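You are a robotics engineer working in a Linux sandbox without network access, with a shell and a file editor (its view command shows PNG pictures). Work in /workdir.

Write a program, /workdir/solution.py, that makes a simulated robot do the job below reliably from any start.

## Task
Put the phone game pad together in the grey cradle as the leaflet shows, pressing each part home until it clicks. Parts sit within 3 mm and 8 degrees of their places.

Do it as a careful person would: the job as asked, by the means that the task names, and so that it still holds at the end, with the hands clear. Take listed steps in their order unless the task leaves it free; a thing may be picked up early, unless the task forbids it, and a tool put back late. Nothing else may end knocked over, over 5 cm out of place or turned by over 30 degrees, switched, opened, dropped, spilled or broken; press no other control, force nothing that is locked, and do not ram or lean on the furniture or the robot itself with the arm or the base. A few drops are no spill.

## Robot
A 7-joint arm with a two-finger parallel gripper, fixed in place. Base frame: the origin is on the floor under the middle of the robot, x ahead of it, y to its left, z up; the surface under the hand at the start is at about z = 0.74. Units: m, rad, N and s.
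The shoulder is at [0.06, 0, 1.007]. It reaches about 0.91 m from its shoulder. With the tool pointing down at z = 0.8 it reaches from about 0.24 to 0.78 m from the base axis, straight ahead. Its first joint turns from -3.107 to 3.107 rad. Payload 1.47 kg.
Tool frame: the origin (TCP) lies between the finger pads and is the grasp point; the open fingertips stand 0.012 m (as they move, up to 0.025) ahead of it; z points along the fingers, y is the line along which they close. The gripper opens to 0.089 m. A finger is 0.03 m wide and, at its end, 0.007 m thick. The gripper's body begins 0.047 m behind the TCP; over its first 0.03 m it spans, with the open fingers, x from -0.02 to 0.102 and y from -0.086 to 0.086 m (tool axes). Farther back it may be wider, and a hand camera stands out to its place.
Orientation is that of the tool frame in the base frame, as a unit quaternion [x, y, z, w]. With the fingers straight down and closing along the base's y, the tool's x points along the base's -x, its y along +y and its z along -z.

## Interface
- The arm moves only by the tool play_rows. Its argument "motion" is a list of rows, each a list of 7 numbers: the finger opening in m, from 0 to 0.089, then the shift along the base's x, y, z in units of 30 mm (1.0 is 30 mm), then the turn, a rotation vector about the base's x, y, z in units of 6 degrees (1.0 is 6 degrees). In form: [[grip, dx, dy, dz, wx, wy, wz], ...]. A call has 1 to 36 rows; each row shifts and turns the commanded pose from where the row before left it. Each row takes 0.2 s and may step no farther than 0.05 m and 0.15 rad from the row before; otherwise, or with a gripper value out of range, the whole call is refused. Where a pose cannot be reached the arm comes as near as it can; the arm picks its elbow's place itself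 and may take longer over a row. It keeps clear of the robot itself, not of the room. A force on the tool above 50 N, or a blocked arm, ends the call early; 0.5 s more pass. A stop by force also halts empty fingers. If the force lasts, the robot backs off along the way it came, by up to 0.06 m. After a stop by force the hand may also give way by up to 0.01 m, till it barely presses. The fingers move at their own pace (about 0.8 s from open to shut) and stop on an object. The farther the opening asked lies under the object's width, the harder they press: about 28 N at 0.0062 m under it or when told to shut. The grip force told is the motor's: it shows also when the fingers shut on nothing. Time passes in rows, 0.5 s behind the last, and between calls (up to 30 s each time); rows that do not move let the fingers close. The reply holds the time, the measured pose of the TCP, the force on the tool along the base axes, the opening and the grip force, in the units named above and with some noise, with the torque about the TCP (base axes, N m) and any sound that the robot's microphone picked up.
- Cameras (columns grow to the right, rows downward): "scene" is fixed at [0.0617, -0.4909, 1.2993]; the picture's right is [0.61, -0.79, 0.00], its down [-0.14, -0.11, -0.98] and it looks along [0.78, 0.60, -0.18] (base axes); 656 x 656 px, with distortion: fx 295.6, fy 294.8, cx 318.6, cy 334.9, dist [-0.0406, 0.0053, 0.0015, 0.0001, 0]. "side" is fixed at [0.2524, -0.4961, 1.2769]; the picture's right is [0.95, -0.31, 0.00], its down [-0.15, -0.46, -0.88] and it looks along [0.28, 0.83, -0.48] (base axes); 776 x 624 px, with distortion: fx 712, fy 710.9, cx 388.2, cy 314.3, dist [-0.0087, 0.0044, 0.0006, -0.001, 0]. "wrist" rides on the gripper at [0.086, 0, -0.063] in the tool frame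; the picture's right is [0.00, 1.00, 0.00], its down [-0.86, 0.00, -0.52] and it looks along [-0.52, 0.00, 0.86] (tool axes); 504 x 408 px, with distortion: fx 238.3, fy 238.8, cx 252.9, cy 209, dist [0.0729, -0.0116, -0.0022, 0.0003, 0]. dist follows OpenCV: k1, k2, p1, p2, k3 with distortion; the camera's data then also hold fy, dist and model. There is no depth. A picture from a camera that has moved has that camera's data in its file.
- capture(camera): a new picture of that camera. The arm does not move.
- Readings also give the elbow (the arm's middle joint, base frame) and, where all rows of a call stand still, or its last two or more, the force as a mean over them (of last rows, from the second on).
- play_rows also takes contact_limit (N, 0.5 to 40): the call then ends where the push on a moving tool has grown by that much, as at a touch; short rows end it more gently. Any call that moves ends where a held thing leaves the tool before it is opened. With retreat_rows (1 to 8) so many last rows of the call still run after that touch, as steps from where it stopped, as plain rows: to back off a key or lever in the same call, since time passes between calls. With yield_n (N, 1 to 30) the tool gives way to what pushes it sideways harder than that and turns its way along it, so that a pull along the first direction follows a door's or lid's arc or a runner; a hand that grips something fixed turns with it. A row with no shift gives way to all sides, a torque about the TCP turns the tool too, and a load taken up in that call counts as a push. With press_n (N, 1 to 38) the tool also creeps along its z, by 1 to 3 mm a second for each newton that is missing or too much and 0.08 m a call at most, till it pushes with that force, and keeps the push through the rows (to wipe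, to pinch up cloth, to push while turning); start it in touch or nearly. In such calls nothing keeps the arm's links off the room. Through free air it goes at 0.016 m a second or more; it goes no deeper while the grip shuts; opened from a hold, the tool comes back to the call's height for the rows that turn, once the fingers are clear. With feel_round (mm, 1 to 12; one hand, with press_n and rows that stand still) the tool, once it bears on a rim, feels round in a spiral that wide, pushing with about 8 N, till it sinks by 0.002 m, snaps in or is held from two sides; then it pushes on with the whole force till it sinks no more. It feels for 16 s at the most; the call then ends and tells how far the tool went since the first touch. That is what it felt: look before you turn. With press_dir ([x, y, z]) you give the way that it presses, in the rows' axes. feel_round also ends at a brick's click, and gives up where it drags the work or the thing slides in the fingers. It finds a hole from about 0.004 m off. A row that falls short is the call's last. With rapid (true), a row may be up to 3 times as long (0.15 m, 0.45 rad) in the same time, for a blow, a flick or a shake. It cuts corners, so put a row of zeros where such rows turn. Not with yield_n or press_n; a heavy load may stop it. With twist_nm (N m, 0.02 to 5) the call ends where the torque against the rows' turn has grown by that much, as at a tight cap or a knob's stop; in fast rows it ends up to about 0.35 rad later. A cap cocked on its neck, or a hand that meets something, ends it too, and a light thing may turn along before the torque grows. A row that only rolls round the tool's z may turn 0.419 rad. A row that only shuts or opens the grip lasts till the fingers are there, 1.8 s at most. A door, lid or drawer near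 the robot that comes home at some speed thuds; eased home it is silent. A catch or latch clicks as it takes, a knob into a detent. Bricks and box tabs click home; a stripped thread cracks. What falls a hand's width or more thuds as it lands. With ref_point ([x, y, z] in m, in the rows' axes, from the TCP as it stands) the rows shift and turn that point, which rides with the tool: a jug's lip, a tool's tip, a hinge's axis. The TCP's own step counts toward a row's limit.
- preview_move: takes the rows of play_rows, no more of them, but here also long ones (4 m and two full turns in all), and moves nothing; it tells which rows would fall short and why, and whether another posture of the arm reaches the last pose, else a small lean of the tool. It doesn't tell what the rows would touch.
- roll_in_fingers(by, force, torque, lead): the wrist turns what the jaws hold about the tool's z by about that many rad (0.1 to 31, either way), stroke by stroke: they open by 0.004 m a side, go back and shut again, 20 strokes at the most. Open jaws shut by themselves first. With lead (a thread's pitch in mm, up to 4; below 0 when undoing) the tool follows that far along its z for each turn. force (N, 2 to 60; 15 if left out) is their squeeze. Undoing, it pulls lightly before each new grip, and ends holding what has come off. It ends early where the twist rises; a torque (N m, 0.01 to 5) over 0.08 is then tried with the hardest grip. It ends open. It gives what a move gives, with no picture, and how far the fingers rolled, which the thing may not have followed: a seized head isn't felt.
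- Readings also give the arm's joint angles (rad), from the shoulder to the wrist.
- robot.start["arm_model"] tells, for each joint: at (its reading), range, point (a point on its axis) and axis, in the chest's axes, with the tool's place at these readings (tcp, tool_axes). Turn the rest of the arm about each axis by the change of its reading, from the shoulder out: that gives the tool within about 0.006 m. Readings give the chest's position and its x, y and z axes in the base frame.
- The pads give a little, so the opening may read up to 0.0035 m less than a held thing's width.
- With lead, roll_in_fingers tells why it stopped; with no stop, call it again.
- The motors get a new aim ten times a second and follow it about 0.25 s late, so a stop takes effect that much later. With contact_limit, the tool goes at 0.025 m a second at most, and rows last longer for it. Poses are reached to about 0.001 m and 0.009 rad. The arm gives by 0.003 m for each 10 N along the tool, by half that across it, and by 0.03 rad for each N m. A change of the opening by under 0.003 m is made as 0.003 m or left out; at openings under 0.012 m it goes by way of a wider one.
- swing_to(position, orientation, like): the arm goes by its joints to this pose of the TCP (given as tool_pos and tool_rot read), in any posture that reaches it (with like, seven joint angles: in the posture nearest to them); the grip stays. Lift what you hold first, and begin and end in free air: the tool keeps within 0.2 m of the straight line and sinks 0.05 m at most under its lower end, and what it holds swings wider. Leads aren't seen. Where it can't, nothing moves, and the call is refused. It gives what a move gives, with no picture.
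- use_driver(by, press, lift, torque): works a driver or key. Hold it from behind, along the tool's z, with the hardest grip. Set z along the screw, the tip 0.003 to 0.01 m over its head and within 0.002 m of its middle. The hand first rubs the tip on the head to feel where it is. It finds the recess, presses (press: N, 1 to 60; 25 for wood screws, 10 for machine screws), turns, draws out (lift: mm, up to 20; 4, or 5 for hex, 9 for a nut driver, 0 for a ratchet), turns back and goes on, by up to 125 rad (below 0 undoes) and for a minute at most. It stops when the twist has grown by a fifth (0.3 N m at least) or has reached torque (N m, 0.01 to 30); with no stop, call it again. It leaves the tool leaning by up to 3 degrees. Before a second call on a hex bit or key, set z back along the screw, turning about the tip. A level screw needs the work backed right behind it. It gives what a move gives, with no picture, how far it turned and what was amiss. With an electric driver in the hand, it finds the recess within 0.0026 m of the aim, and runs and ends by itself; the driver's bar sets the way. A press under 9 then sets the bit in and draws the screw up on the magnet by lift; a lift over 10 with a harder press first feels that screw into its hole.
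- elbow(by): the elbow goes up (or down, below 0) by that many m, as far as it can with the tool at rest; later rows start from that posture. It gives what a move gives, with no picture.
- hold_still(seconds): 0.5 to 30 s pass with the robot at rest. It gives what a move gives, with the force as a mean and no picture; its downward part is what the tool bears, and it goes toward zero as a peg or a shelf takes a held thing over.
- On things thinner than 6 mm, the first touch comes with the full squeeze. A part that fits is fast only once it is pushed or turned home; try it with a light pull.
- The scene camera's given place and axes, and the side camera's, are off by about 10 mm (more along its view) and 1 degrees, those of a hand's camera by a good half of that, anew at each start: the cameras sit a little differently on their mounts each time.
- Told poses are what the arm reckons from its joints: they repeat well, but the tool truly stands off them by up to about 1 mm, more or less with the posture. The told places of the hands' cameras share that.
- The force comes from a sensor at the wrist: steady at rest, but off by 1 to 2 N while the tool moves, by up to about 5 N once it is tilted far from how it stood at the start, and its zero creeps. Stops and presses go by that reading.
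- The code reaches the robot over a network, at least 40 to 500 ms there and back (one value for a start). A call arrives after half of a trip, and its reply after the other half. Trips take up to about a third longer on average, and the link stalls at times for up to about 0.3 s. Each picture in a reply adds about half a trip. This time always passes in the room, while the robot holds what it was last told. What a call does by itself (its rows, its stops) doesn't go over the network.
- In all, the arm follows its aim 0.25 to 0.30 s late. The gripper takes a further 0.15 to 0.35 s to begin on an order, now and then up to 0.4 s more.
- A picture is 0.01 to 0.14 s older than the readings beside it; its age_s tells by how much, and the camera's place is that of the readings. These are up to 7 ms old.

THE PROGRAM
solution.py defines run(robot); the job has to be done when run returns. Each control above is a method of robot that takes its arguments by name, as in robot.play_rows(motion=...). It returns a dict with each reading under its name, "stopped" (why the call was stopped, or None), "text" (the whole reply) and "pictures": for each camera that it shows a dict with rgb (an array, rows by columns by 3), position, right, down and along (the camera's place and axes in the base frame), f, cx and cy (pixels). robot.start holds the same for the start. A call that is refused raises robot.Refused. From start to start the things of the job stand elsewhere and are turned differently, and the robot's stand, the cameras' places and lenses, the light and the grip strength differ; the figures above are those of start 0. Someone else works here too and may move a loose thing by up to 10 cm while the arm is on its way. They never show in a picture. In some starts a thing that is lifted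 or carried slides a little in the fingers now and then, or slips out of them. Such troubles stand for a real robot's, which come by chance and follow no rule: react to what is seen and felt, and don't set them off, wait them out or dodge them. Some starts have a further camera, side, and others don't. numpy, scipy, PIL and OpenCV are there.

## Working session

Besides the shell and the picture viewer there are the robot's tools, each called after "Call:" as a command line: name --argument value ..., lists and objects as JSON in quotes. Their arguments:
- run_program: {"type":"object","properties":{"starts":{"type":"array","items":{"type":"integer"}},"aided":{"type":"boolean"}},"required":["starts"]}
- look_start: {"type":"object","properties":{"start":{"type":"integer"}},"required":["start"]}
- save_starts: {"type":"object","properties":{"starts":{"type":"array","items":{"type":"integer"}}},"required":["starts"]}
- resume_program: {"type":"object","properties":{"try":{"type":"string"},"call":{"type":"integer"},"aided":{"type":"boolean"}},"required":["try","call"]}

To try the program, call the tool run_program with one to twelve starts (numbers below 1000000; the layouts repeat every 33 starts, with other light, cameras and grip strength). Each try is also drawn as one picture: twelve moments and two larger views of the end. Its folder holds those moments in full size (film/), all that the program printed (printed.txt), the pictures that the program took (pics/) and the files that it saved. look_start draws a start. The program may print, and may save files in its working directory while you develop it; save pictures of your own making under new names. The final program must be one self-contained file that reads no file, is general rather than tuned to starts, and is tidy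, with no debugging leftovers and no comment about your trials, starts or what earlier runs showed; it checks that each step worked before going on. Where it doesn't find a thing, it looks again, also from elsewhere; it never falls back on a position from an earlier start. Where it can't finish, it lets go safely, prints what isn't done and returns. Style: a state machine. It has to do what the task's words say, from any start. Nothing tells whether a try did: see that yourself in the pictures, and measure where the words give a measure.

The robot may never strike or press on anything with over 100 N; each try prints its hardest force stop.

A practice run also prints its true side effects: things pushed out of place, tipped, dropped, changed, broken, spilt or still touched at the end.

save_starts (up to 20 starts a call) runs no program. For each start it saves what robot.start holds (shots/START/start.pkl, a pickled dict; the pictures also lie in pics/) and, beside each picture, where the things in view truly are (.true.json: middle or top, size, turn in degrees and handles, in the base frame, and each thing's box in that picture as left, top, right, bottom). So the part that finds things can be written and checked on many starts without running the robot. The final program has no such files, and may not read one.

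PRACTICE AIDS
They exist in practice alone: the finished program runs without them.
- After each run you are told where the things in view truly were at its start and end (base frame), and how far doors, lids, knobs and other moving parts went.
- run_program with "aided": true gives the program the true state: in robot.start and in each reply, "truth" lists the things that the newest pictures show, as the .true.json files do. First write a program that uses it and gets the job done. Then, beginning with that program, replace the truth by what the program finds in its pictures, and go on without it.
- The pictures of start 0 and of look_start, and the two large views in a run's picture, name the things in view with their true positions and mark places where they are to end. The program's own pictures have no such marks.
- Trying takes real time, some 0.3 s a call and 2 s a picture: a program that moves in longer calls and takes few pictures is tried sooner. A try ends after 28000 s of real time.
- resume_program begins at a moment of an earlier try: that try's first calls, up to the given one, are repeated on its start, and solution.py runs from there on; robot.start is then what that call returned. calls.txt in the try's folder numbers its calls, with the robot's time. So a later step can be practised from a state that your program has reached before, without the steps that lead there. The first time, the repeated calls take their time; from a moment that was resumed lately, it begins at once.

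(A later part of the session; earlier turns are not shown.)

Call:
run_program --starts '[132,134,136,139,141,153,154,147]' --aided true

```text
start 132: the program ran to its end; ended at 1075 s after 488 calls; force stops 0; side effects: none; picture: runs/022_start132/film.png
truly, at the start (base frame, m): pad shell middle [0.678, 0.286, 0.754], turned 87.0 degrees; pouch cell middle [0.59, 0.052, 0.756], turned -86.0 degrees; rumble motor middle [0.425, 0.212, 0.745], turned -9.0 degrees; rumble motor middle [0.426, 0.04, 0.745], turned -25.0 degrees; pad circuit board middle [0.711, 0.525, 0.754], turned -88.0 degrees; stick module middle [0.452, 0.361, 0.748], turned 13.0 degrees; stick module middle [0.349, 0.145, 0.748], turned -126.0 degrees; pad cover middle [0.694, 0.048, 0.753], turned -113.0 degrees; steering key middle [0.447, 0.599, 0.746], turned 159.0 degrees; red button middle [0.473, -0.02, 0.745], turned 127.0 degrees; orange button middle [0.561, 0.689, 0.746], turned 7.0 degrees; teal button middle [0.611, 0.402, 0.746], turned 5.0 degrees; purple button middle [0.408, 0.587, 0.746], turned 55.0 degrees; white button middle [0.39, 0.259, 0.746], turned -93.0 degrees; thumb cap middle [0.613, 0.642, 0.749], turned 27.0 degrees; thumb cap middle [0.405, 0.484, 0.749], turned 47.0 degrees
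truly, at the end (base frame, m): pad shell middle [0.55, 0.32, 0.762], turned -90.0 degrees; pouch cell middle [0.55, 0.32, 0.758], turned -90.0 degrees; rumble motor middle [0.55, 0.373, 0.76], turned -90.0 degrees; rumble motor middle [0.55, 0.267, 0.76], turned 90.0 degrees; pad circuit board middle [0.55, 0.32, 0.769], turned -91.0 degrees; stick module middle [0.54, 0.299, 0.777], turned 180.0 degrees; stick module middle [0.541, 0.341, 0.777], turned 89.0 degrees; pad cover middle [0.55, 0.32, 0.773], turned -90.0 degrees; steering key middle [0.552, 0.374, 0.784], turned 179.0 degrees; red button middle [0.557, 0.32, 0.783], turned 67.0 degrees; orange button middle [0.563, 0.274, 0.783], turned 22.0 degrees; teal button middle [0.595, 0.35, 0.758], turned -20.0 degrees; purple button middle [0.408, 0.587, 0.746], turned 55.0 degrees; white button middle [0.39, 0.259, 0.746], turned -93.0 degrees; thumb cap middle [0.613, 0.642, 0.749], turned 27.0 degrees; thumb cap middle [0.405, 0.484, 0.749], turned 47.0 degrees
inspect (board): it does not lie in its seat
carry (teal button): stopped in row 8: the held thing left the tool; the commanded pose is now the measured one
locate (teal button): there is no way to take it
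locate (teal button): there is no way to take it
locate (teal button): there is no way to take it
locate (teal button): there is no way to take it
locate (teal button): there is no way to take it
pick (teal button): the fingers met something
locate (teal button): there is no way to take it
pick (teal button): the fingers met something
Not done: teal button, white button, purple button, thumb cap, thumb cap, phone clip
calls 488 t 1074 cpu 260 MB 428

start 134: the program ran to its end; ended at 1298 s after 602 calls; force stops 0; side effects: none; picture: runs/022_start134/film.png
truly, at the start (base frame, m): pad shell middle [0.712, 0.123, 0.754], turned -93.0 degrees; pouch cell middle [0.59, -0.148, 0.756], turned -86.0 degrees; rumble motor middle [0.418, -0.15, 0.745], turned 34.0 degrees; rumble motor middle [0.406, 0.165, 0.745], turned 48.0 degrees; pad circuit board middle [0.714, 0.298, 0.754], turned -88.0 degrees; stick module middle [0.485, 0.039, 0.748], turned 67.0 degrees; stick module middle [0.63, 0.069, 0.748], turned -135.0 degrees; pad cover middle [0.731, -0.125, 0.753], turned 89.0 degrees; steering key middle [0.593, 0.312, 0.75], turned -61.0 degrees; red button middle [0.487, 0.208, 0.744], turned -134.0 degrees; orange button middle [0.526, 0.4, 0.75], turned -115.0 degrees; teal button middle [0.565, 0.474, 0.746], turned -7.0 degrees; purple button middle [0.46, 0.126, 0.746], turned 38.0 degrees; white button middle [0.466, 0.195, 0.746], turned -69.0 degrees; thumb cap middle [0.418, 0.26, 0.749], turned -162.0 degrees; thumb cap middle [0.409, 0.448, 0.749], turned -92.0 degrees
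truly, at the end (base frame, m): pad shell middle [0.55, 0.12, 0.762], turned -90.0 degrees; pouch cell middle [0.55, 0.12, 0.758], turned 90.0 degrees; rumble motor middle [0.55, 0.067, 0.76], turned 90.0 degrees; rumble motor middle [0.55, 0.173, 0.76], turned -89.0 degrees; pad circuit board middle [0.55, 0.12, 0.769], turned -90.0 degrees; stick module middle [0.541, 0.141, 0.777], turned 0.0 degrees; stick module middle [0.541, 0.099, 0.777], turned -90.0 degrees; pad cover middle [0.55, 0.12, 0.773], turned -90.0 degrees; steering key middle [0.551, 0.174, 0.784], turned -89.0 degrees; red button middle [0.555, 0.12, 0.783], turned -78.0 degrees; orange button middle [0.564, 0.074, 0.783], turned -117.0 degrees; teal button middle [0.564, 0.054, 0.783], turned 157.0 degrees; purple button middle [0.542, 0.058, 0.783], turned 114.0 degrees; white button middle [0.542, 0.078, 0.783], turned -9.0 degrees; thumb cap middle [0.541, 0.099, 0.788], turned 108.0 degrees; thumb cap middle [0.541, 0.141, 0.788], turned -167.0 degrees
pick (red button): the fingers did not close on it
locate (red button): it is not where it was expected
pick (red button): the fingers met something
The game pad is put together.
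calls 602 t 1298 cpu 299 MB 409

start 136: the program ran to its end; ended at 1106 s after 544 calls; force stops 0; side effects: none; picture: runs/022_start136/film.png
truly, at the start (base frame, m): pad shell middle [0.714, 0.239, 0.754], turned 79.0 degrees; pouch cell middle [0.621, -0.026, 0.756], turned -89.0 degrees; rumble motor middle [0.455, 0.255, 0.745], turned -20.0 degrees; rumble motor middle [0.468, -0.06, 0.745], turned 169.0 degrees; pad circuit board middle [0.741, 0.441, 0.754], turned -84.0 degrees; stick module middle [0.502, 0.243, 0.748], turned -3.0 degrees; stick module middle [0.605, 0.082, 0.752], turned 66.0 degrees; pad cover middle [0.75, -0.05, 0.753], turned 81.0 degrees; steering key middle [0.491, 0.328, 0.746], turned -109.0 degrees; red button middle [0.542, 0.25, 0.745], turned 31.0 degrees; orange button middle [0.397, 0.474, 0.746], turned -48.0 degrees; teal button middle [0.538, 0.293, 0.746], turned -26.0 degrees; purple button middle [0.648, 0.323, 0.746], turned 131.0 degrees; white button middle [0.505, 0.163, 0.746], turned 94.0 degrees; thumb cap middle [0.651, 0.598, 0.749], turned 142.0 degrees; thumb cap middle [0.391, 0.382, 0.749], turned -114.0 degrees
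truly, at the end (base frame, m): pad shell middle [0.6, 0.22, 0.762], turned -90.0 degrees; pouch cell middle [0.6, 0.22, 0.758], turned -90.0 degrees; rumble motor middle [0.6, 0.167, 0.76], turned 90.0 degrees; rumble motor middle [0.599, 0.273, 0.76], turned 90.0 degrees; pad circuit board middle [0.6, 0.22, 0.769], turned -90.0 degrees; stick module middle [0.59, 0.241, 0.777], turned -90.0 degrees; stick module middle [0.591, 0.199, 0.777], turned 90.0 degrees; pad cover middle [0.6, 0.22, 0.773], turned -90.0 degrees; steering key middle [0.602, 0.274, 0.784], turned 180.0 degrees; red button middle [0.607, 0.22, 0.783], turned -59.0 degrees; orange button middle [0.613, 0.174, 0.783], turned -108.0 degrees; teal button middle [0.613, 0.154, 0.783], turned 64.0 degrees; purple button middle [0.591, 0.158, 0.783], turned -5.0 degrees; white button middle [0.591, 0.178, 0.783], turned 18.0 degrees; thumb cap middle [0.59, 0.241, 0.788], turned 67.0 degrees; thumb cap middle [0.591, 0.199, 0.788], turned 141.0 degrees
inspect (board): it does not lie in its seat
The game pad is put together.
calls 544 t 1106 cpu 256 MB 372

start 139: the program ran to its end; ended at 1207 s after 584 calls; force stops 0; side effects: none; picture: runs/022_start139/film.png
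truly, at the start (base frame, m): pad shell middle [0.751, 0.142, 0.754], turned -91.0 degrees; pouch cell middle [0.64, -0.098, 0.756], turned -86.0 degrees; rumble motor middle [0.419, -0.081, 0.745], turned 66.0 degrees; rumble motor middle [0.682, -0.041, 0.747], turned -5.0 degrees; pad circuit board middle [0.749, 0.317, 0.754], turned -86.0 degrees; stick module middle [0.436, 0.123, 0.748], turned 48.0 degrees; stick module middle [0.511, 0.074, 0.748], turned 71.0 degrees; pad cover middle [0.753, -0.046, 0.753], turned -87.0 degrees; steering key middle [0.47, 0.474, 0.746], turned -132.0 degrees; red button middle [0.411, -0.169, 0.745], turned -145.0 degrees; orange button middle [0.429, 0.347, 0.746], turned -10.0 degrees; teal button middle [0.503, 0.139, 0.746], turned -59.0 degrees; purple button middle [0.5, 0.218, 0.746], turned -63.0 degrees; white button middle [0.639, 0.424, 0.75], turned -164.0 degrees; thumb cap middle [0.5, 0.553, 0.749], turned -160.0 degrees; thumb cap middle [0.619, 0.278, 0.749], turned 108.0 degrees
truly, at the end (base frame, m): pad shell middle [0.6, 0.171, 0.762], turned -90.0 degrees; pouch cell middle [0.6, 0.171, 0.758], turned -90.0 degrees; rumble motor middle [0.6, 0.224, 0.76], turned -89.0 degrees; rumble motor middle [0.6, 0.118, 0.76], turned -90.0 degrees; pad circuit board middle [0.6, 0.171, 0.769], turned -91.0 degrees; stick module middle [0.59, 0.15, 0.777], turned -1.0 degrees; stick module middle [0.591, 0.192, 0.777], turned 90.0 degrees; pad cover middle [0.6, 0.171, 0.773], turned -90.0 degrees; steering key middle [0.602, 0.225, 0.784], turned -180.0 degrees; red button middle [0.607, 0.171, 0.783], turned -100.0 degrees; orange button middle [0.613, 0.125, 0.783], turned -55.0 degrees; teal button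 middle [0.613, 0.105, 0.783], turned -59.0 degrees; purple button middle [0.591, 0.109, 0.783], turned -116.0 degrees; white button middle [0.591, 0.129, 0.783], turned -103.0 degrees; thumb cap middle [0.591, 0.192, 0.788], turned 125.0 degrees; thumb cap middle [0.59, 0.15, 0.788], turned 108.0 degrees
pick (teal button): it has moved
locate (teal button): it is not where it was expected
The game pad is put together.
calls 584 t 1207 cpu 313 MB 428

start 141: the program ran to its end; ended at 1088 s after 492 calls; force stops 0; side effects: none; picture: runs/022_start141/film.png
truly, at the start (base frame, m): pad shell middle [0.7, 0.33, 0.754], turned -92.0 degrees; pouch cell middle [0.59, 0.052, 0.756], turned -86.0 degrees; rumble motor middle [0.451, 0.373, 0.745], turned 111.0 degrees; rumble motor middle [0.459, 0.095, 0.745], turned 46.0 degrees; pad circuit board middle [0.7, 0.505, 0.754], turned -87.0 degrees; stick module middle [0.616, 0.252, 0.748], turned 100.0 degrees; stick module middle [0.557, 0.163, 0.752], turned -137.0 degrees; pad cover middle [0.67, 0.08, 0.752], turned -86.0 degrees; steering key middle [0.612, 0.397, 0.746], turned 159.0 degrees; red button middle [0.496, -0.018, 0.745], turned -58.0 degrees; orange button middle [0.343, 0.461, 0.746], turned 29.0 degrees; teal button middle [0.405, 0.379, 0.746], turned -101.0 degrees; purple button middle [0.583, 0.561, 0.75], turned -111.0 degrees; white button middle [0.482, 0.606, 0.745], turned 86.0 degrees; thumb cap middle [0.55, 0.694, 0.749], turned -104.0 degrees; thumb cap middle [0.499, 0.501, 0.753], turned 10.0 degrees
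truly, at the end (base frame, m): pad shell middle [0.55, 0.32, 0.762], turned -90.0 degrees; pouch cell middle [0.55, 0.32, 0.758], turned 90.0 degrees; rumble motor middle [0.55, 0.267, 0.76], turned 90.0 degrees; rumble motor middle [0.55, 0.373, 0.76], turned -90.0 degrees; pad circuit board middle [0.55, 0.32, 0.769], turned -90.0 degrees; stick module middle [0.541, 0.299, 0.777], turned 179.0 degrees; stick module middle [0.541, 0.341, 0.777], turned 179.0 degrees; pad cover middle [0.55, 0.32, 0.773], turned -90.0 degrees; steering key middle [0.552, 0.374, 0.784], turned 91.0 degrees; red button middle [0.557, 0.32, 0.783], turned 54.0 degrees; orange button middle [0.564, 0.274, 0.783], turned -45.0 degrees; teal button middle [0.563, 0.254, 0.783], turned -161.0 degrees; purple button middle [0.584, 0.56, 0.75], turned -112.0 degrees; white button middle [0.479, 0.623, 0.745], turned -91.0 degrees; thumb cap middle [0.55, 0.694, 0.749], turned -104.0 degrees; thumb cap middle [0.5, 0.501, 0.753], turned 9.0 degrees
pick (white button): the fingers met something
pick (white button): the fingers did not close on it
pick (white button): the fingers did not close on it
pick (white button): the fingers did not close on it
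pick (white button): the fingers did not close on it
pick (white button): the fingers did not close on it
pick (white button): the fingers did not close on it
pick (white button): the fingers did not close on it
pick (white button): the fingers did not close on it
Not done: white button, purple button, thumb cap, thumb cap, phone clip
calls 492 t 1088 cpu 264 MB 363

start 153: the program ran to its end; ended at 1038 s after 424 calls; force stops 0; side effects: none; picture: runs/022_start153/film.png
truly, at the start (base frame, m): pad shell middle [0.515, -0.209, 0.75], turned 17.0 degrees; pouch cell middle [0.489, -0.487, 0.756], turned -131.0 degrees; rumble motor middle [0.317, -0.398, 0.745], turned -98.0 degrees; rumble motor middle [0.401, -0.527, 0.745], turned 21.0 degrees; pad circuit board middle [0.887, -0.244, 0.754], turned -132.0 degrees; stick module middle [0.552, -0.387, 0.752], turned -64.0 degrees; stick module middle [0.721, -0.28, 0.748], turned -60.0 degrees; pad cover middle [0.741, -0.4, 0.753], turned -159.0 degrees; steering key middle [0.703, -0.038, 0.746], turned -37.0 degrees; red button middle [0.354, -0.501, 0.745], turned -154.0 degrees; orange button middle [0.781, -0.14, 0.75], turned 138.0 degrees; teal button middle [0.756, -0.161, 0.75], turned -160.0 degrees; purple button middle [0.9, -0.064, 0.745], turned -47.0 degrees; white button middle [0.656, -0.361, 0.746], turned 126.0 degrees; thumb cap middle [0.603, -0.138, 0.749], turned -89.0 degrees; thumb cap middle [0.62, 0.068, 0.749], turned 16.0 degrees
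truly, at the end (base frame, m): pad shell middle [0.65, -0.269, 0.762], turned -135.0 degrees; pouch cell middle [0.65, -0.269, 0.758], turned 45.0 degrees; rumble motor middle [0.613, -0.306, 0.76], turned 45.0 degrees; rumble motor middle [0.688, -0.231, 0.76], turned -134.0 degrees; pad circuit board middle [0.65, -0.269, 0.769], turned -135.0 degrees; stick module middle [0.659, -0.248, 0.777], turned -136.0 degrees; stick module middle [0.721, -0.28, 0.748], turned -60.0 degrees; pad cover middle [0.741, -0.4, 0.753], turned -159.0 degrees; steering key middle [0.703, -0.038, 0.746], turned -37.0 degrees; red button middle [0.354, -0.501, 0.745], turned -154.0 degrees; orange button middle [0.781, -0.14, 0.75], turned 138.0 degrees; teal button middle [0.756, -0.161, 0.75], turned -160.0 degrees; purple button middle [0.9, -0.064, 0.745], turned -47.0 degrees; white button middle [0.656, -0.361, 0.746], turned 126.0 degrees; thumb cap middle [0.603, -0.138, 0.749], turned -89.0 degrees; thumb cap middle [0.62, 0.068, 0.749], turned 16.0 degrees
inspect (board): it does not lie in its seat
seat (stick module): stopped in row 1: the held thing left the tool; the commanded pose is now the measured one
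seat (stick module): it did not go in
seat (stick module): it did not go in
seat (stick module): it did not go in
seat (stick module): it did not go in
seat (stick module): it did not go in
seat (stick module): it did not go in
seat (stick module): it did not go in
set_down (stick module): it has not got to its seat
Not done: stick module, stick module, cover, red button, steering key, orange button, teal button, white button, purple button, thumb cap, thumb cap, phone clip
calls 424 t 1038 cpu 194 MB 363

start 154: the program ran to its end; ended at 1924 s after 831 calls; force stops 0; side effects: none; picture: runs/022_start154/film.png
truly, at the start (base frame, m): pad shell middle [0.576, 0.496, 0.754], turned 151.0 degrees; pouch cell middle [0.734, 0.242, 0.756], turned -41.0 degrees; rumble motor middle [0.704, 0.091, 0.745], turned -174.0 degrees; rumble motor middle [0.654, 0.064, 0.745], turned -50.0 degrees; pad circuit board middle [0.49, 0.638, 0.754], turned -42.0 degrees; stick module middle [0.622, 0.23, 0.752], turned -157.0 degrees; stick module middle [0.418, 0.339, 0.748], turned -169.0 degrees; pad cover middle [0.793, 0.37, 0.753], turned -56.0 degrees; steering key middle [0.329, 0.604, 0.75], turned 29.0 degrees; red button middle [0.529, 0.252, 0.745], turned -164.0 degrees; orange button middle [0.229, 0.415, 0.746], turned 69.0 degrees; teal button middle [0.35, 0.643, 0.75], turned -26.0 degrees; purple button middle [0.208, 0.591, 0.746], turned -18.0 degrees; white button middle [0.211, 0.655, 0.746], turned 130.0 degrees; thumb cap middle [0.381, 0.407, 0.749], turned -129.0 degrees; thumb cap middle [0.261, 0.709, 0.749], turned 97.0 degrees
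truly, at the end (base frame, m): pad shell middle [0.516, 0.403, 0.762], turned -45.0 degrees; pouch cell middle [0.516, 0.403, 0.758], turned 135.0 degrees; rumble motor middle [0.478, 0.441, 0.76], turned 136.0 degrees; rumble motor middle [0.553, 0.366, 0.76], turned 136.0 degrees; pad circuit board middle [0.516, 0.403, 0.769], turned -45.0 degrees; stick module middle [0.524, 0.382, 0.777], turned 44.0 degrees; stick module middle [0.495, 0.412, 0.777], turned -135.0 degrees; pad cover middle [0.516, 0.403, 0.773], turned -45.0 degrees; steering key middle [0.479, 0.442, 0.784], turned -45.0 degrees; red button middle [0.521, 0.408, 0.783], turned -118.0 degrees; orange button middle [0.558, 0.381, 0.783], turned -110.0 degrees; teal button middle [0.573, 0.367, 0.783], turned -26.0 degrees; purple button middle [0.554, 0.354, 0.783], turned 147.0 degrees; white button middle [0.54, 0.368, 0.783], turned 26.0 degrees; thumb cap middle [0.524, 0.382, 0.788], turned 66.0 degrees; thumb cap middle [0.495, 0.412, 0.788], turned 172.0 degrees
carry (board): stopped in row 2: the held thing left the tool; the commanded pose is now the measured one
pick (steering key): it has moved
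locate (steering key): it is not where it was expected
stand_up (phone clip): it did not go in
stand_up (phone clip): it did not go in
pick (phone clip): the fingers did not close on it
pick (phone clip): the fingers did not close on it
pick (phone clip): the arm fell short
locate (phone clip): it is not where it was expected
stand_up (phone clip): it has not got to its seat
locate (phone clip): it is not where it was expected
set_down (phone clip): it has not got to its seat
Not done: phone clip
calls 831 t 1924 cpu 473 MB 499

start 147: the program ran to its end; ended at 1275 s after 536 calls; force stops 0; side effects: none; picture: runs/022_start147/film.png
truly, at the start (base frame, m): pad shell middle [0.709, 0.233, 0.754], turned -92.0 degrees; pouch cell middle [0.594, -0.081, 0.756], turned -91.0 degrees; rumble motor middle [0.455, 0.224, 0.745], turned -154.0 degrees; rumble motor middle [0.569, -0.158, 0.745], turned 54.0 degrees; pad circuit board middle [0.71, 0.408, 0.754], turned -87.0 degrees; stick module middle [0.575, 0.303, 0.752], turned 11.0 degrees; stick module middle [0.528, -0.183, 0.749], turned 104.0 degrees; pad cover middle [0.707, 0.045, 0.753], turned -88.0 degrees; steering key middle [0.326, 0.439, 0.746], turned 18.0 degrees; red button middle [0.481, 0.109, 0.745], turned -37.0 degrees; orange button middle [0.633, 0.495, 0.746], turned 24.0 degrees; teal button middle [0.464, 0.274, 0.746], turned 54.0 degrees; purple button middle [0.577, 0.341, 0.75], turned 30.0 degrees; white button middle [0.581, 0.393, 0.75], turned -152.0 degrees; thumb cap middle [0.62, 0.203, 0.749], turned 101.0 degrees; thumb cap middle [0.457, 0.317, 0.749], turned -103.0 degrees
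truly, at the end (base frame, m): pad shell middle [0.55, 0.17, 0.762], turned -90.0 degrees; pouch cell middle [0.55, 0.17, 0.758], turned -90.0 degrees; rumble motor middle [0.55, 0.223, 0.76], turned 90.0 degrees; rumble motor middle [0.55, 0.117, 0.76], turned 90.0 degrees; pad circuit board middle [0.55, 0.17, 0.769], turned -90.0 degrees; stick module middle [0.541, 0.191, 0.777], turned -1.0 degrees; stick module middle [0.541, 0.149, 0.777], turned 180.0 degrees; pad cover middle [0.55, 0.17, 0.773], turned -90.0 degrees; steering key middle [0.552, 0.224, 0.784], turned 0.0 degrees; red button middle [0.557, 0.17, 0.783], turned -22.0 degrees; orange button middle [0.564, 0.124, 0.783], turned -111.0 degrees; teal button middle [0.564, 0.104, 0.783], turned 54.0 degrees; purple button middle [0.542, 0.108, 0.783], turned 8.0 degrees; white button middle [0.542, 0.128, 0.783], turned -167.0 degrees; thumb cap middle [0.541, 0.149, 0.788], turned 101.0 degrees; thumb cap middle [0.541, 0.191, 0.788], turned -103.0 degrees
carry (cover): stopped in row 5: the held thing left the tool; the commanded pose is now the measured one
The game pad is put together.
calls 536 t 1275 cpu 272 MB 406
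```

```bash
cd /workdir; cat tr.sh; cat t28.py; cat t30.py; grep -n "clip" runs/022_start136/trace.txt | head -3; tail -32 runs/022_start136/trace.txt | cut -c1-200
```

```text
#!/bin/bash
# compact trace: tr.sh RUN [from] [to]
cat /workdir/runs/$1*/trace.txt | awk -v a=${2:-0} -v b=${3:-99999} '{n=substr($1,2)+0; if(n>=a&&n<=b)print}' | grep -v "clip holder\|{}  F\|'contact_limit': 8}  F [^]]*] w [0-9.]* *$\|'contact_limit': 4}  F [^]]*] w [0-9.]* *$\|{} \[.*w [0-9.]* *$" | sed "s/stopped in row \([0-9]*\): lim was asked.*the r[ow]*/LIM/; s/ t[0-9]*\]/]/; s/{'press_n': /p/; s/, 'yield_n': [0-9.]*}//; s/{'contact_limit': \([0-9]\)}/c\1/; s/, 'feel_round': /feel/; s/\['\([a-z ]*\)'\]/\1/; s/  */ /g; s/\[ /[/g" | awk '/^\[[0-9]*\] [A-Z]/{printf "\n%s",$0;next}{sub(/^\[[0-9]*\]/,"");printf " |%s",$0}' | sed 's/ w [0-9.]* */ /g' | cut -c1-${W:-420}; echo
exec(open('data.py').read())
import sys
log,sn,st=runviews(sys.argv[1]); V=[e['view'] for e in log if 'view' in e and int(sys.argv[2])<=e['n']<=int(sys.argv[3])]
sheet([full(v,s=float(sys.argv[5]) if len(sys.argv)>5 else 0.8) for v in V],int(sys.argv[4]),labels=[f'{v.n} {v.state}' for v in V])
"""t30.py RUN:n[:zoom] ... views with the job's part (as of that call) overlaid"""
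exec(open('data.py').read())
import sys
ims=[];labs=[];cache={}
for a in sys.argv[1:]:
    run,ns,*pad=a.split(':')
    log,sn,st=runviews(run)
    for n in map(int,ns.split(',')):
        v=[e['view'] for e in log if 'view' in e and e['n']>=n][0]; J=snapat(sn,v.n-1)
        T=v.tool@inverse(J.hold) if J.hold is not None and v.state=='carry' else J.part.pose if J.part else J.seat_pose
        ims.append(overlay(v,[(J.kind.solid,T)],size=(400,320),pad=int(pad[0]) if pad else 25)); labs.append(f'{run[-3:]} {v.n} {v.state}')
sheet(ims,min(4,len(ims)),labels=labs)
9:[60 t125]     fit ['clip holder'] [ 0.45 -0.12  0.  ] [-0.   0.   1.5] 0.02
10:[60 t125]     fit ['clip holder'] [ 0.06 -0.15  0.  ] [-0.   0.   1.1] 0.02
11:[60 t125]     fit ['clip holder'] [ 0.2  -0.92  0.  ] [-0.   0.   0.8] 0.02
[514 t1038] STAND_UP 16 phone clip
[515 t1039]     {} [ 0.2  0.8 20. ] F [-0.2 -1.4  2. ] w 0.03  
[516 t1040]     {'contact_limit': 2} [ 0.3  0.8 12.4] F [-0.3 -1.7  2. ] w 0.03 stopped in row 6: lim was asked; the commanded pose now lies on the ro 
[517 t1042]     {'press_n': 5, 'yield_n': 1.5} [-0.   0.9 10.9] F [-0.5 -1.4  1.8] w 0.03  
[518 t1060]     {'press_n': 10, 'feel_round': 2.5} [-0.6  0.3 -0.2] F [ 5.7 -2.3 11.3] w 0.03  
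[519 t1062]     {'press_n': 1, 'yield_n': 1} [-2.2 -1.4  1.4] F [ 0.4 -1.6  1.8] w 0.03  
[520 t1063]     {} [253.7 -50.5  21.6] F [-0.4 -1.5  2.1] w 0.0379  
[521 t1064] LOCATE 16 phone clip
[525 t1071]     examine [252.3 -47.6   3.7] y-3.2 t0.4 0.83
[525 t1071]   at [252.3 -47.6   3.7] y-3.2 t0.4 plan home w30/38 l0>0 [ 0.   0.2 77.9] cpu6
[525 t1071] PICK 16 phone clip
[527 t1080]     fit ['phone clip'] [ 0.23 -0.33  0.  ] [-0.   0.   0.5] 0.88
[528 t1082]     {}  F [-0.   0.3  0.1] w 0.0377  
[529 t1083]     {'contact_limit': 8}  F [0.3 0.  0.2] w 0.0377  
[530 t1085]     {'contact_limit': 4}  F [ 0.4 -0.2  0.3] w 0.0377  
[531 t1086]     {}  F [-0.   0.5  0.1] w 0.03  
[531 t1086] CARRY 16 phone clip
[534 t1090]     fit ['phone clip'] [ 0.1  -0.36  0.  ] [ 0.  -0.  -0.7] 0.8
[534 t1090]     fit ['phone clip'] [ 0.15 -0.12 -0.05] [-0.5 -0.  -0.6] 0.74
[534 t1090]     fit ['cradle'] [-0.32 -0.02 -0.  ] [-0.  0.  0.] 0.78
[534 t1090]     fit ['cover'] [-0.1  -0.07 -0.  ] [ 0.  -0.  -0.2] 0.87
[534 t1090] SEAT 16 phone clip
[535 t1091]     {} [-0.7  0.2 19.7] F [-0.1 -0.1  0.4] w 0.03  
[536 t1093]     {'contact_limit': 2} [-0.6 -0.1  2.3] F [-0.4  0.1 -0. ] w 0.03 stopped in row 11: lim was asked; the commanded pose now lies on the r 
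[537 t1095]     {'press_n': 5, 'yield_n': 1.5} [-0.5  0.8  0.8] F [ 0.6 -0.8  4.7] w 0.03  
[538 t1096]     {'press_n': 10, 'yield_n': 1.5} [-0.4  0.9  0.6] F [ 0.5 -2.1 10.2] w 0.03  
[539 t1098]     {'press_n': 16, 'yield_n': 1.5} [-0.5  0.8  0.4] F [ 0.7 -1.5 16.7] w 0.03  
[540 t1100]     {'press_n': 24, 'yield_n': 1.5} [-0.1  1.3 -0.5] F [ 1.  -1.1 22.5] w 0.03  snap
[541 t1102]     {'press_n': 1, 'yield_n': 1} [ 0.7 -1.1 -0.1] F [-1.2  1.5  3.2] w 0.03  
[542 t1103]     {} [  0.3  -1.4 101.5] F [0.2 0.2 0.5] w 0.0332  
[543 t1105] ADVANCE 16 phone clip
[543 t1105] FINISH 17 phone clip
```

View /workdir/runs/022_start136/film.png

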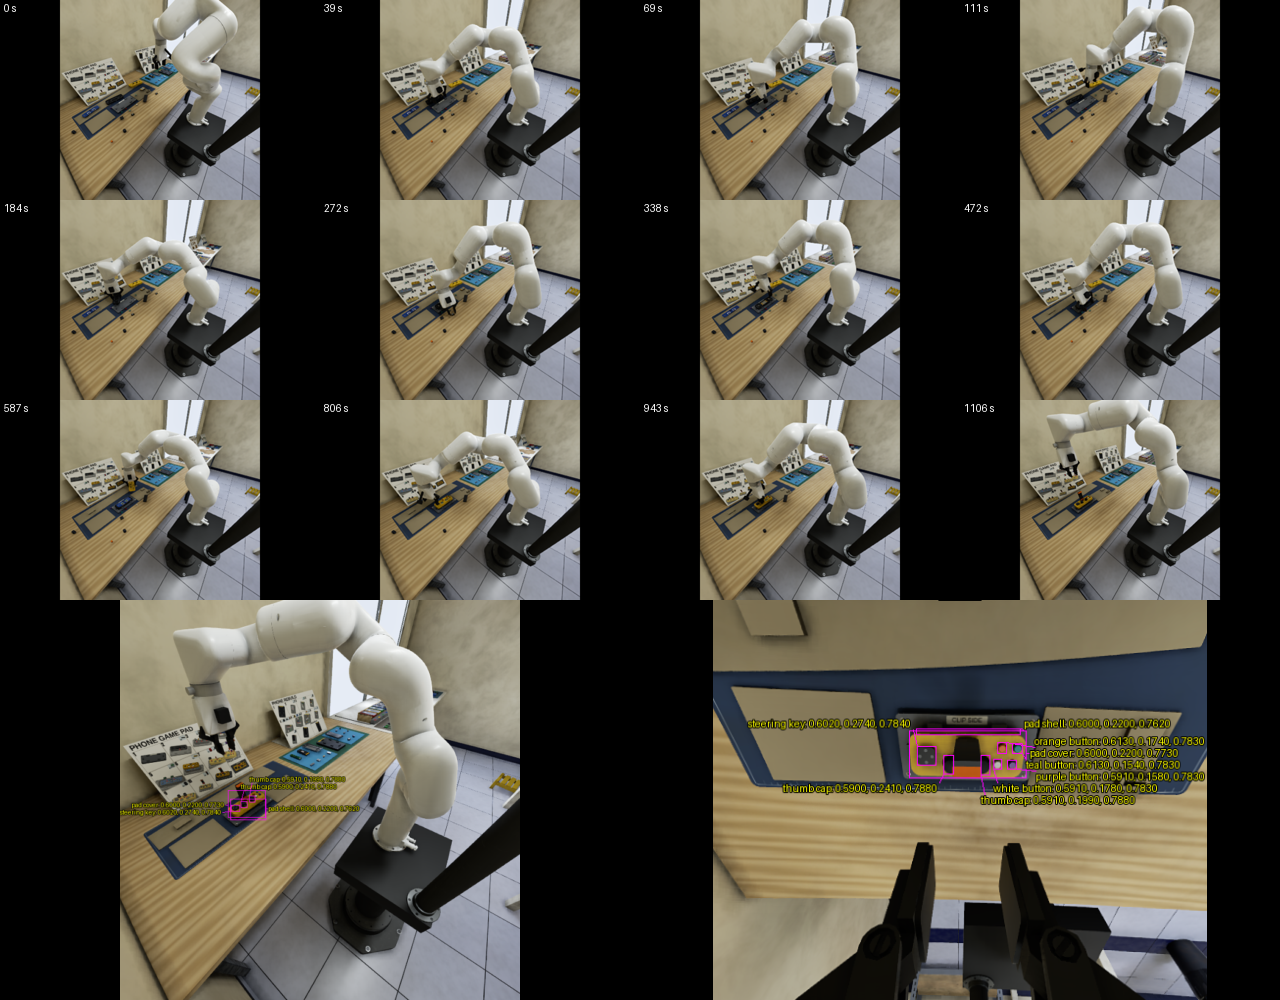

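```bash
cd /workdir && W=520 ./tr.sh 022_start153 150 330
```

```text
 | refine [268.5 39. 12.8] y-176.1 t0.0 1.66 | fit cell [-0.03 -0.17 0. ] [-0. 0. 0.] 0.89 | at [268.4 38.8 12.1] y-176.0 t0.0 plan home w32/40 l0>0 [0. 0. 2.6] cpu8
[151] PICK 3 cell | fit cell [-0.46 -0.03 -0. ] [-0. 0. 0.] 0.98
[158] CARRY 3 cell | fit cell [0.14 0.02 0. ] [-0. 0. 0.2] 0.9 | fit cell [-0.24 0.11 0.48] [-0. 0. 0.3] 0.96 | fit cradle [0.31 0.02 0. ] [0. -0. -0.1] 0.93 | fit shell [0.43 -0.3 0. ] [0. -0. -0.1] 0.56
[162] SEAT 3 cell | c2 [-0.4 0.5 1.5] F [0.7 -0. -0.3] LIM  | p5 [-0.5 0.8 1.3] F [1.1 -0.4 4.7] | p1 [-0.4 0.3 1.5] F [0.3 -0.3 0.4] 
[168] INSPECT 3 cell | examine [-0. -0.3 16.1] y-0.1 t0.7 0.94
[173] PRESS 3 cell | {'by': 0.3} [0.3 -1.4 52.7] F [0.1 -0.3 -0.3] | c2 [0. 0.5 32.5] F [0.2 -0.6 0.3] LIM  | p4} [-0.2 0.8 32.4] F [0.5 0.2 3.6] | p10 [-0.2 1.3 32.2] F [0.8 -1.4 9.8] | p16 [0.1 1.2 31.3] F [1.7 -1.4 15.7] snap | p1 [0.9 -0.8 31.6] F [0.3 -0.4 2.2] 
[183] ADVANCE 3 cell
[183] LOCATE 4 board | refine [-183.8 150.8 11.6] y2.9 t0.0 1.59 | fit board [0.01 -0.06 -0. ] [0. -0. -0.] 0.84
[189] DRAW_NEAR 4 board | c2 F [-0.2 -0.1 0.2] LIM  | {'contact_limit': 15} F [-0.5 0.8 1.6] 
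[195] LOCATE 4 board | refine [-168. 149.2 12.3] y-2.6 t0.0 1.56 | fit board [-0.05 0.23 0. ] [-0. 0. 0.] 0.87 | refine [-167.3 149.6 12.5] y-2.6 t0.0 1.55 | fit board [-0.11 0.19 0. ] [-0. 0. 0.1] 0.82 | at [-167.4 149.8 11.8] y-2.6 t0.0 plan home w42/82 l-57>-57 [-3.7 0. 7.8] cpu16
[206] PICK 4 board | fit board [0.74 -0.5 0. ] [0. -0. -0.2] 0.93
[215] CARRY 4 board | fit board [-0.13 -0.28 0. ] [0. -0. -1.1] 0.41 | fit board [-0.17 -0.21 -1.15] [0. 1.4 -1.4] 0.51 | fit cradle [1.39 0.46 0. ] [0. -0. -0.2] 0.49 | fit shell [-0.46 -0.16 -0. ] [0. -0. -0.1] 0.29
[217] SEAT 4 board | c2 [0.1 -0. 7. ] F [0.3 -0. -0.4] LIM  | p5 [-0.2 0.5 5.7] F [0.5 -0.6 5.6] | p1 [0. 0.2 5.8] F [-0.1 0.6 0.5] 
[223] INSPECT 4 board | examine [-3.2 0.5 30.5] y-1.5 t9.8 0.83 | !! Setback('it does not lie in its seat')
[227] RECOVER 4 board
[227] LOCATE 4 board | examine [-2.9 0.6 30.1] y-1.5 t10.4 0.89 | at [-2.9 0.6 30.1] y-1.5 t10.4 plan home w42/50 l0>-0 [-1.5 -0. -4.5] cpu4
[235] PICK 4 board | fit board [-0.51 -0.32 -0. ] [0. -0. -0.] 0.85
[241] CARRY 4 board | fit board [-0.28 -0.36 0. ] [-0. 0. 0.3] 0.42 | fit board [0.09 -0.41 0.83] [-0. -0.1 0.5] 0.49 | fit cradle [-0.08 -0.22 0. ] [0. -0. -0.] 0.92 | fit shell [-0.39 -0.01 -0. ] [0. -0. -0.1] 0.24
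[243] SEAT 4 board | c2 [-0.4 0.5 7.7] F [0.6 -1.2 4.2] LIM  | p5 [-0.4 0.7 7.4] F [0.4 -0.6 4.5] | p10feel2.5} [-0.8 2. 2.9] F [3.2 -5.4 9.5] | p1 [-0.4 0.3 7.4] F [0.1 0.4 2.4] 
[250] INSPECT 4 board | examine [-0.3 -0.5 28.8] y-0.5 t0.2 0.87
[256] PRESS 4 board | c2 [-0.2 1. 27.3] F [0.4 0.1 0.4] LIM  | p4} [-0.3 1.7 27. ] F [0.7 0.3 3.5] | p10 [-0.2 1.9 26.8] F [1.1 -1.3 10.1] | p16 [0.1 1.6 25.4] F [1.3 -2.2 13.6] snap | p1 [0.9 -0.5 25.9] F [-0.5 1.1 1.9] 
[264] ADVANCE 4 board
[264] LOCATE 5 stick module | refine [153.1 13.4 3.3] y160.5 t0.0 1.49 | fit stick module [0.02 -0.2 0. ] [-0. 0. 0.2] 0.87 | at [153.1 13.2 4.1] y160.7 t0.0 plan home w15/23 l0>-0 [-0. 0. 4.4] cpu5
[271] PICK 5 stick module | fit stick module [0.26 0.05 0. ] [-0. 0. 0.] 0.88
[280] CARRY 5 stick module | fit stick module [0.51 0.08 0. ] [-0. 0. 1.1] 0.84 | fit stick module [0.02 0.11 0.02] [-0. 0. 0.4] 0.83 | fit cradle [0.2 0.09 0. ] [0. -0. -0.] 0.89 | fit board [0.36 -0.21 0. ] [0. -0. -0.5] 0.83
[282] SEAT 5 stick module | c2 [-0.1 0.1 1.9] F [0.6 0.2 0.1] LIM  | p5 [-0.5 1. 1.5] F [0.2 -0.8 4.9] | p10 [-0.6 1. 1.5] F [-0. -0.3 7.6] | p16 [-0.8 1. 1.3] F [1.6 -2.3 15.2] | p24 [-0.3 0.8 -1.5] F [1.3 -1.7 21.3] snap | p1 [0.3 -0.2 -1.2] F [0. 0.8 2.6] | {} [1.2 -2. 61.9] F [-0. -0.1 -0.4] stopped in row 1: the held thing left the tool; the commanded pose is  | !! Setback('stopped in row 1: the held thing left the tool; the commanded pose is now the measured one')
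[291] RECOVER 5 stick module
[291] LOCATE 5 stick module | examine [-21. -9.1 28.7] y89.4 t0.2 0.93 | at [-21. -9.1 28.7] y89.4 t0.2 plan home w15/23 l0>-0 [-0. 0. 4.4] cpu3
[296] PICK 5 stick module | fit stick module [-0.22 0.24 -0. ] [0. -0. -0.2] 0.94
[303] CARRY 5 stick module | fit stick module [0.24 0.06 0. ] [-0. 0. 0.1] 0.86 | fit stick module [-0.02 0.08 0.28] [-0. -0. 0.] 0.86 | fit cradle [0.03 0.44 -0. ] [-0. 0. 0.] 0.55 | fit board [0.63 -0.45 0. ] [0. -0. -0.] 0.18
[306] SEAT 5 stick module | c2 [0.6 0.2 8.6] F [0.4 0.6 -0.1] LIM  | p5 [0.4 0.6 8.5] F [0.9 0.8 3.4] | p10feel2.5} [0.1 -1.8 6.6] F [3.6 -1.2 7.9] | p1 [-0.4 -4.7 7.5] F [0.7 0.1 -1.3] | !! Setback('it did not go in')
[312] RECOVER 5 stick module
[312] CARRY 5 stick module | fit stick module [0.03 0.08 -0. ] [-0. 0. 0.9] 0.8 | fit stick module [0.02 0. 0.09] [0. 0. 0.4] 0.81
[314] SET_DOWN 5 stick module | c2 F [0.4 2.1 -0.6] LIM 
[317] LOCATE 5 stick module | examine [-20.7 -8.1 28.5] y88.7 t1.3 0.92 | at [-20.7 -8.1 28.5] y88.7 t1.3 plan home w15/23 l0>0 [-0. -0. 4.4] cpu3
[324] PICK 5 stick module | fit stick module [-0.07 0.11 -0. ] [-0. 0. 0.7] 0.96
```

```bash
cd /workdir && cat lg.py; python lg.py 022_start153 286 293; sed -n 286,293p runs/022_start153/calls.txt | cut -c1-250
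```

```text
"""lg.py RUN from to [name]: raw replies"""
import os,sys; os.environ['OMP_NUM_THREADS']='1'
exec(open('/workdir/data.py').read())
log,sn,st=runviews(sys.argv[1]); J=snapat(sn,int(sys.argv[2])+1); nm=sys.argv[4] if len(sys.argv)>4 else J.kind.name; P=inverse(J.pad)
for e in log:
    if int(sys.argv[2])<=e['n']<=int(sys.argv[3]):
        r=e['reply']; tr=[((apply(P,t['centre'])*1000).round().astype(int).tolist(),round(t['yaw']-yaw_of(J.pad)/DEG),t['tilt']) for t in r.get('truth') or [] if nm.split()[-1 if 'butt' not in nm else 0] in t['name']]
        print(e['n'],e['state'][:4],e['name'][:4],e['args'].get('motion',''),*([r['opening'],r['gripper_force'],(np.array(r['contact_force'])@J.pad[:3,:3]).round(1),(apply(P,r['tool_pos'])*1000).round(1),(r['stopped'] or '')[:50],r.get('heard','')] if 'opening' in r else []),tr)
286 seat play 5 0.0153 27.3 [-0.  -0.3  7.6] [-21.3  -8.2  59.1]   [([-21, -8, 37], -1, 0), ([-41, 57, 7], 75, 0)]
287 seat play 5 0.0148 27.7 [ 1.6 -2.3 15.2] [-21.4  -8.2  58.9]   [([-21, -8, 37], -1, 0), ([-41, 57, 7], 75, 0)]
288 seat play 5 0.0148 27.7 [ 1.3 -1.7 21.3] [-21.   -8.5  56.1]  snap [([-21, -8, 36], -1, 0), ([-41, 57, 7], 75, 0)]
289 seat play 7 0.0148 27.8 [0.  0.8 2.6] [-20.3  -9.4  56.4]   [([-20, -9, 36], -1, 0), ([-41, 57, 7], 75, 0)]
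290 seat play 1 0.0188 10.9 [ 1.1  1.9 -0.4] [-19.8 -10.1  54.1]   [([-20, -11, 37], -1, 1), ([-41, 57, 7], 75, 0)]
291 seat play 1 0.0176 0.1 [-0.  -0.1 -0.4] [-19.7 -11.3  89.7] stopped in row 1: the held thing left the tool; th  [([-21, -10, 36], -1, 0), ([-41, 57, 7], 75, 0)]
292 loca play 4 0.0883 0.1 [ 0.5  0.2 -0.2] [ 30.5  -9.2 103.2]   [([-21, -10, 36], -1, 0), ([-41, 57, 7], 75, 0)]
293 loca capt  [([-21, -10, 36], -1, 0), ([-41, 57, 7], 75, 0)]
286 683.1 s play_rows
287 684.8 s play_rows
288 686.4 s play_rows
289 688.5 s play_rows
290 689.8 s play_rows
291 691.1 s play_rows
292 694.0 s play_rows
293 694.2 s capture
```

```bash
cd /workdir && W=420 ./tr.sh 022_start141 395 470; python t30.py 022_start141:412,414,416,425,427,429,440,442:30
```

```text
 | !! Setback('the fingers did not close on it')
[397] RECOVER 12 white button
[397] LOCATE 12 white button | refine [-289.5 -74. 6.1] y-178.4 t90.0 1.54 | fit white button [0.08 0.03 0. ] [-0. -0. -0.] 0.61 | at [-289.4 -73.9 5.1] y-178.4 t90.0 plan BENCH [-90. -185.8 5.1] y180.0 t90.0 w10/18 l-25>-25 [8.6 6.5 5.8] cpu8
[403] PICK 12 white button | fit white button [0.03 -0.48 0. ] [0. 0. 0.] 0.98 | !! Setback('the fingers did not close on it')
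[413] RECOVER 12 white button
[413] LOCATE 12 white button | refine [-297.3 -63.5 5.3] y-0.5 t90.0 1.54 | fit white button [-0.02 0.04 -0. ] [-0. -0. -0.5] 0.92 | refine [-297.6 -63.5 5.2] y-0.8 t90.0 1.31 | fit white button [-0.01 -0.01 0. ] [0. 0. 0.1] 0.87 | at [-297.7 -63.5 5.1] y-0.7 t90.0 plan BENCH [-150. -245.8 5.1] y-180.0 t90.0 w10/18 l25>25 [-16.1 2.3 5.8] cpu12
[423] PICK 12 white button | fit white button [0.1 0.36 -0. ] [-0. -0. -0.6] 0.92 | !! Setback('the fingers did not close on it')
[431] RECOVER 12 white button
[431] LOCATE 12 white button | refine [-298.1 -63.3 5.3] y-0.4 t90.0 1.35 | fit white button [-0.04 -0.04 0. ] [0. 0. 0.4] 0.92 | at [-298.2 -63.4 5.1] y-0.0 t90.0 plan BENCH [-90. -174.2 5.1] y0.0 t90.0 w10/18 l-33>-33 [-15.1 4.1 5.8] cpu8
[437] PICK 12 white button | fit white button [0.85 -0.51 0. ] [-0. -0. -0.] 0.93 | !! Setback('the fingers did not close on it')
[446] RECOVER 12 white button
[446] LOCATE 12 white button | refine [-300.1 -64.3 5.9] y1.4 t90.0 1.55 | fit white button [0.14 0.27 -0. ] [0. 0. 0.6] 0.84 | at [-300.1 -64. 5.1] y2.0 t90.0 plan BENCH [-150. -234.2 5.1] y-0.0 t90.0 w10/18 l-12>-12 [-7.2 3.3 5.8] cpu8
[451] PICK 12 white button | fit white button [0.12 -0.72 0. ] [-0. -0. -0.2] 0.89 | !! Setback('the fingers did not close on it')
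[460] RECOVER 12 white button
[460] LOCATE 12 white button | refine [-304.6 -65.6 5.3] y0.1 t90.0 1.23 | fit white button [-0.02 0.12 -0. ] [0. 0. 0.9] 0.65 | at [-304.7 -65.5 5.1] y1.0 t90.0 plan BENCH [-150. -234.2 5.1] y-0.0 t90.0 w10/18 l-45>-45 [-10.6 6.6 5.8] cpu8
[465] PICK 12 white button | fit white button [1.48 0.16 -0. ] [0. 0. 0.4] 0.88
```

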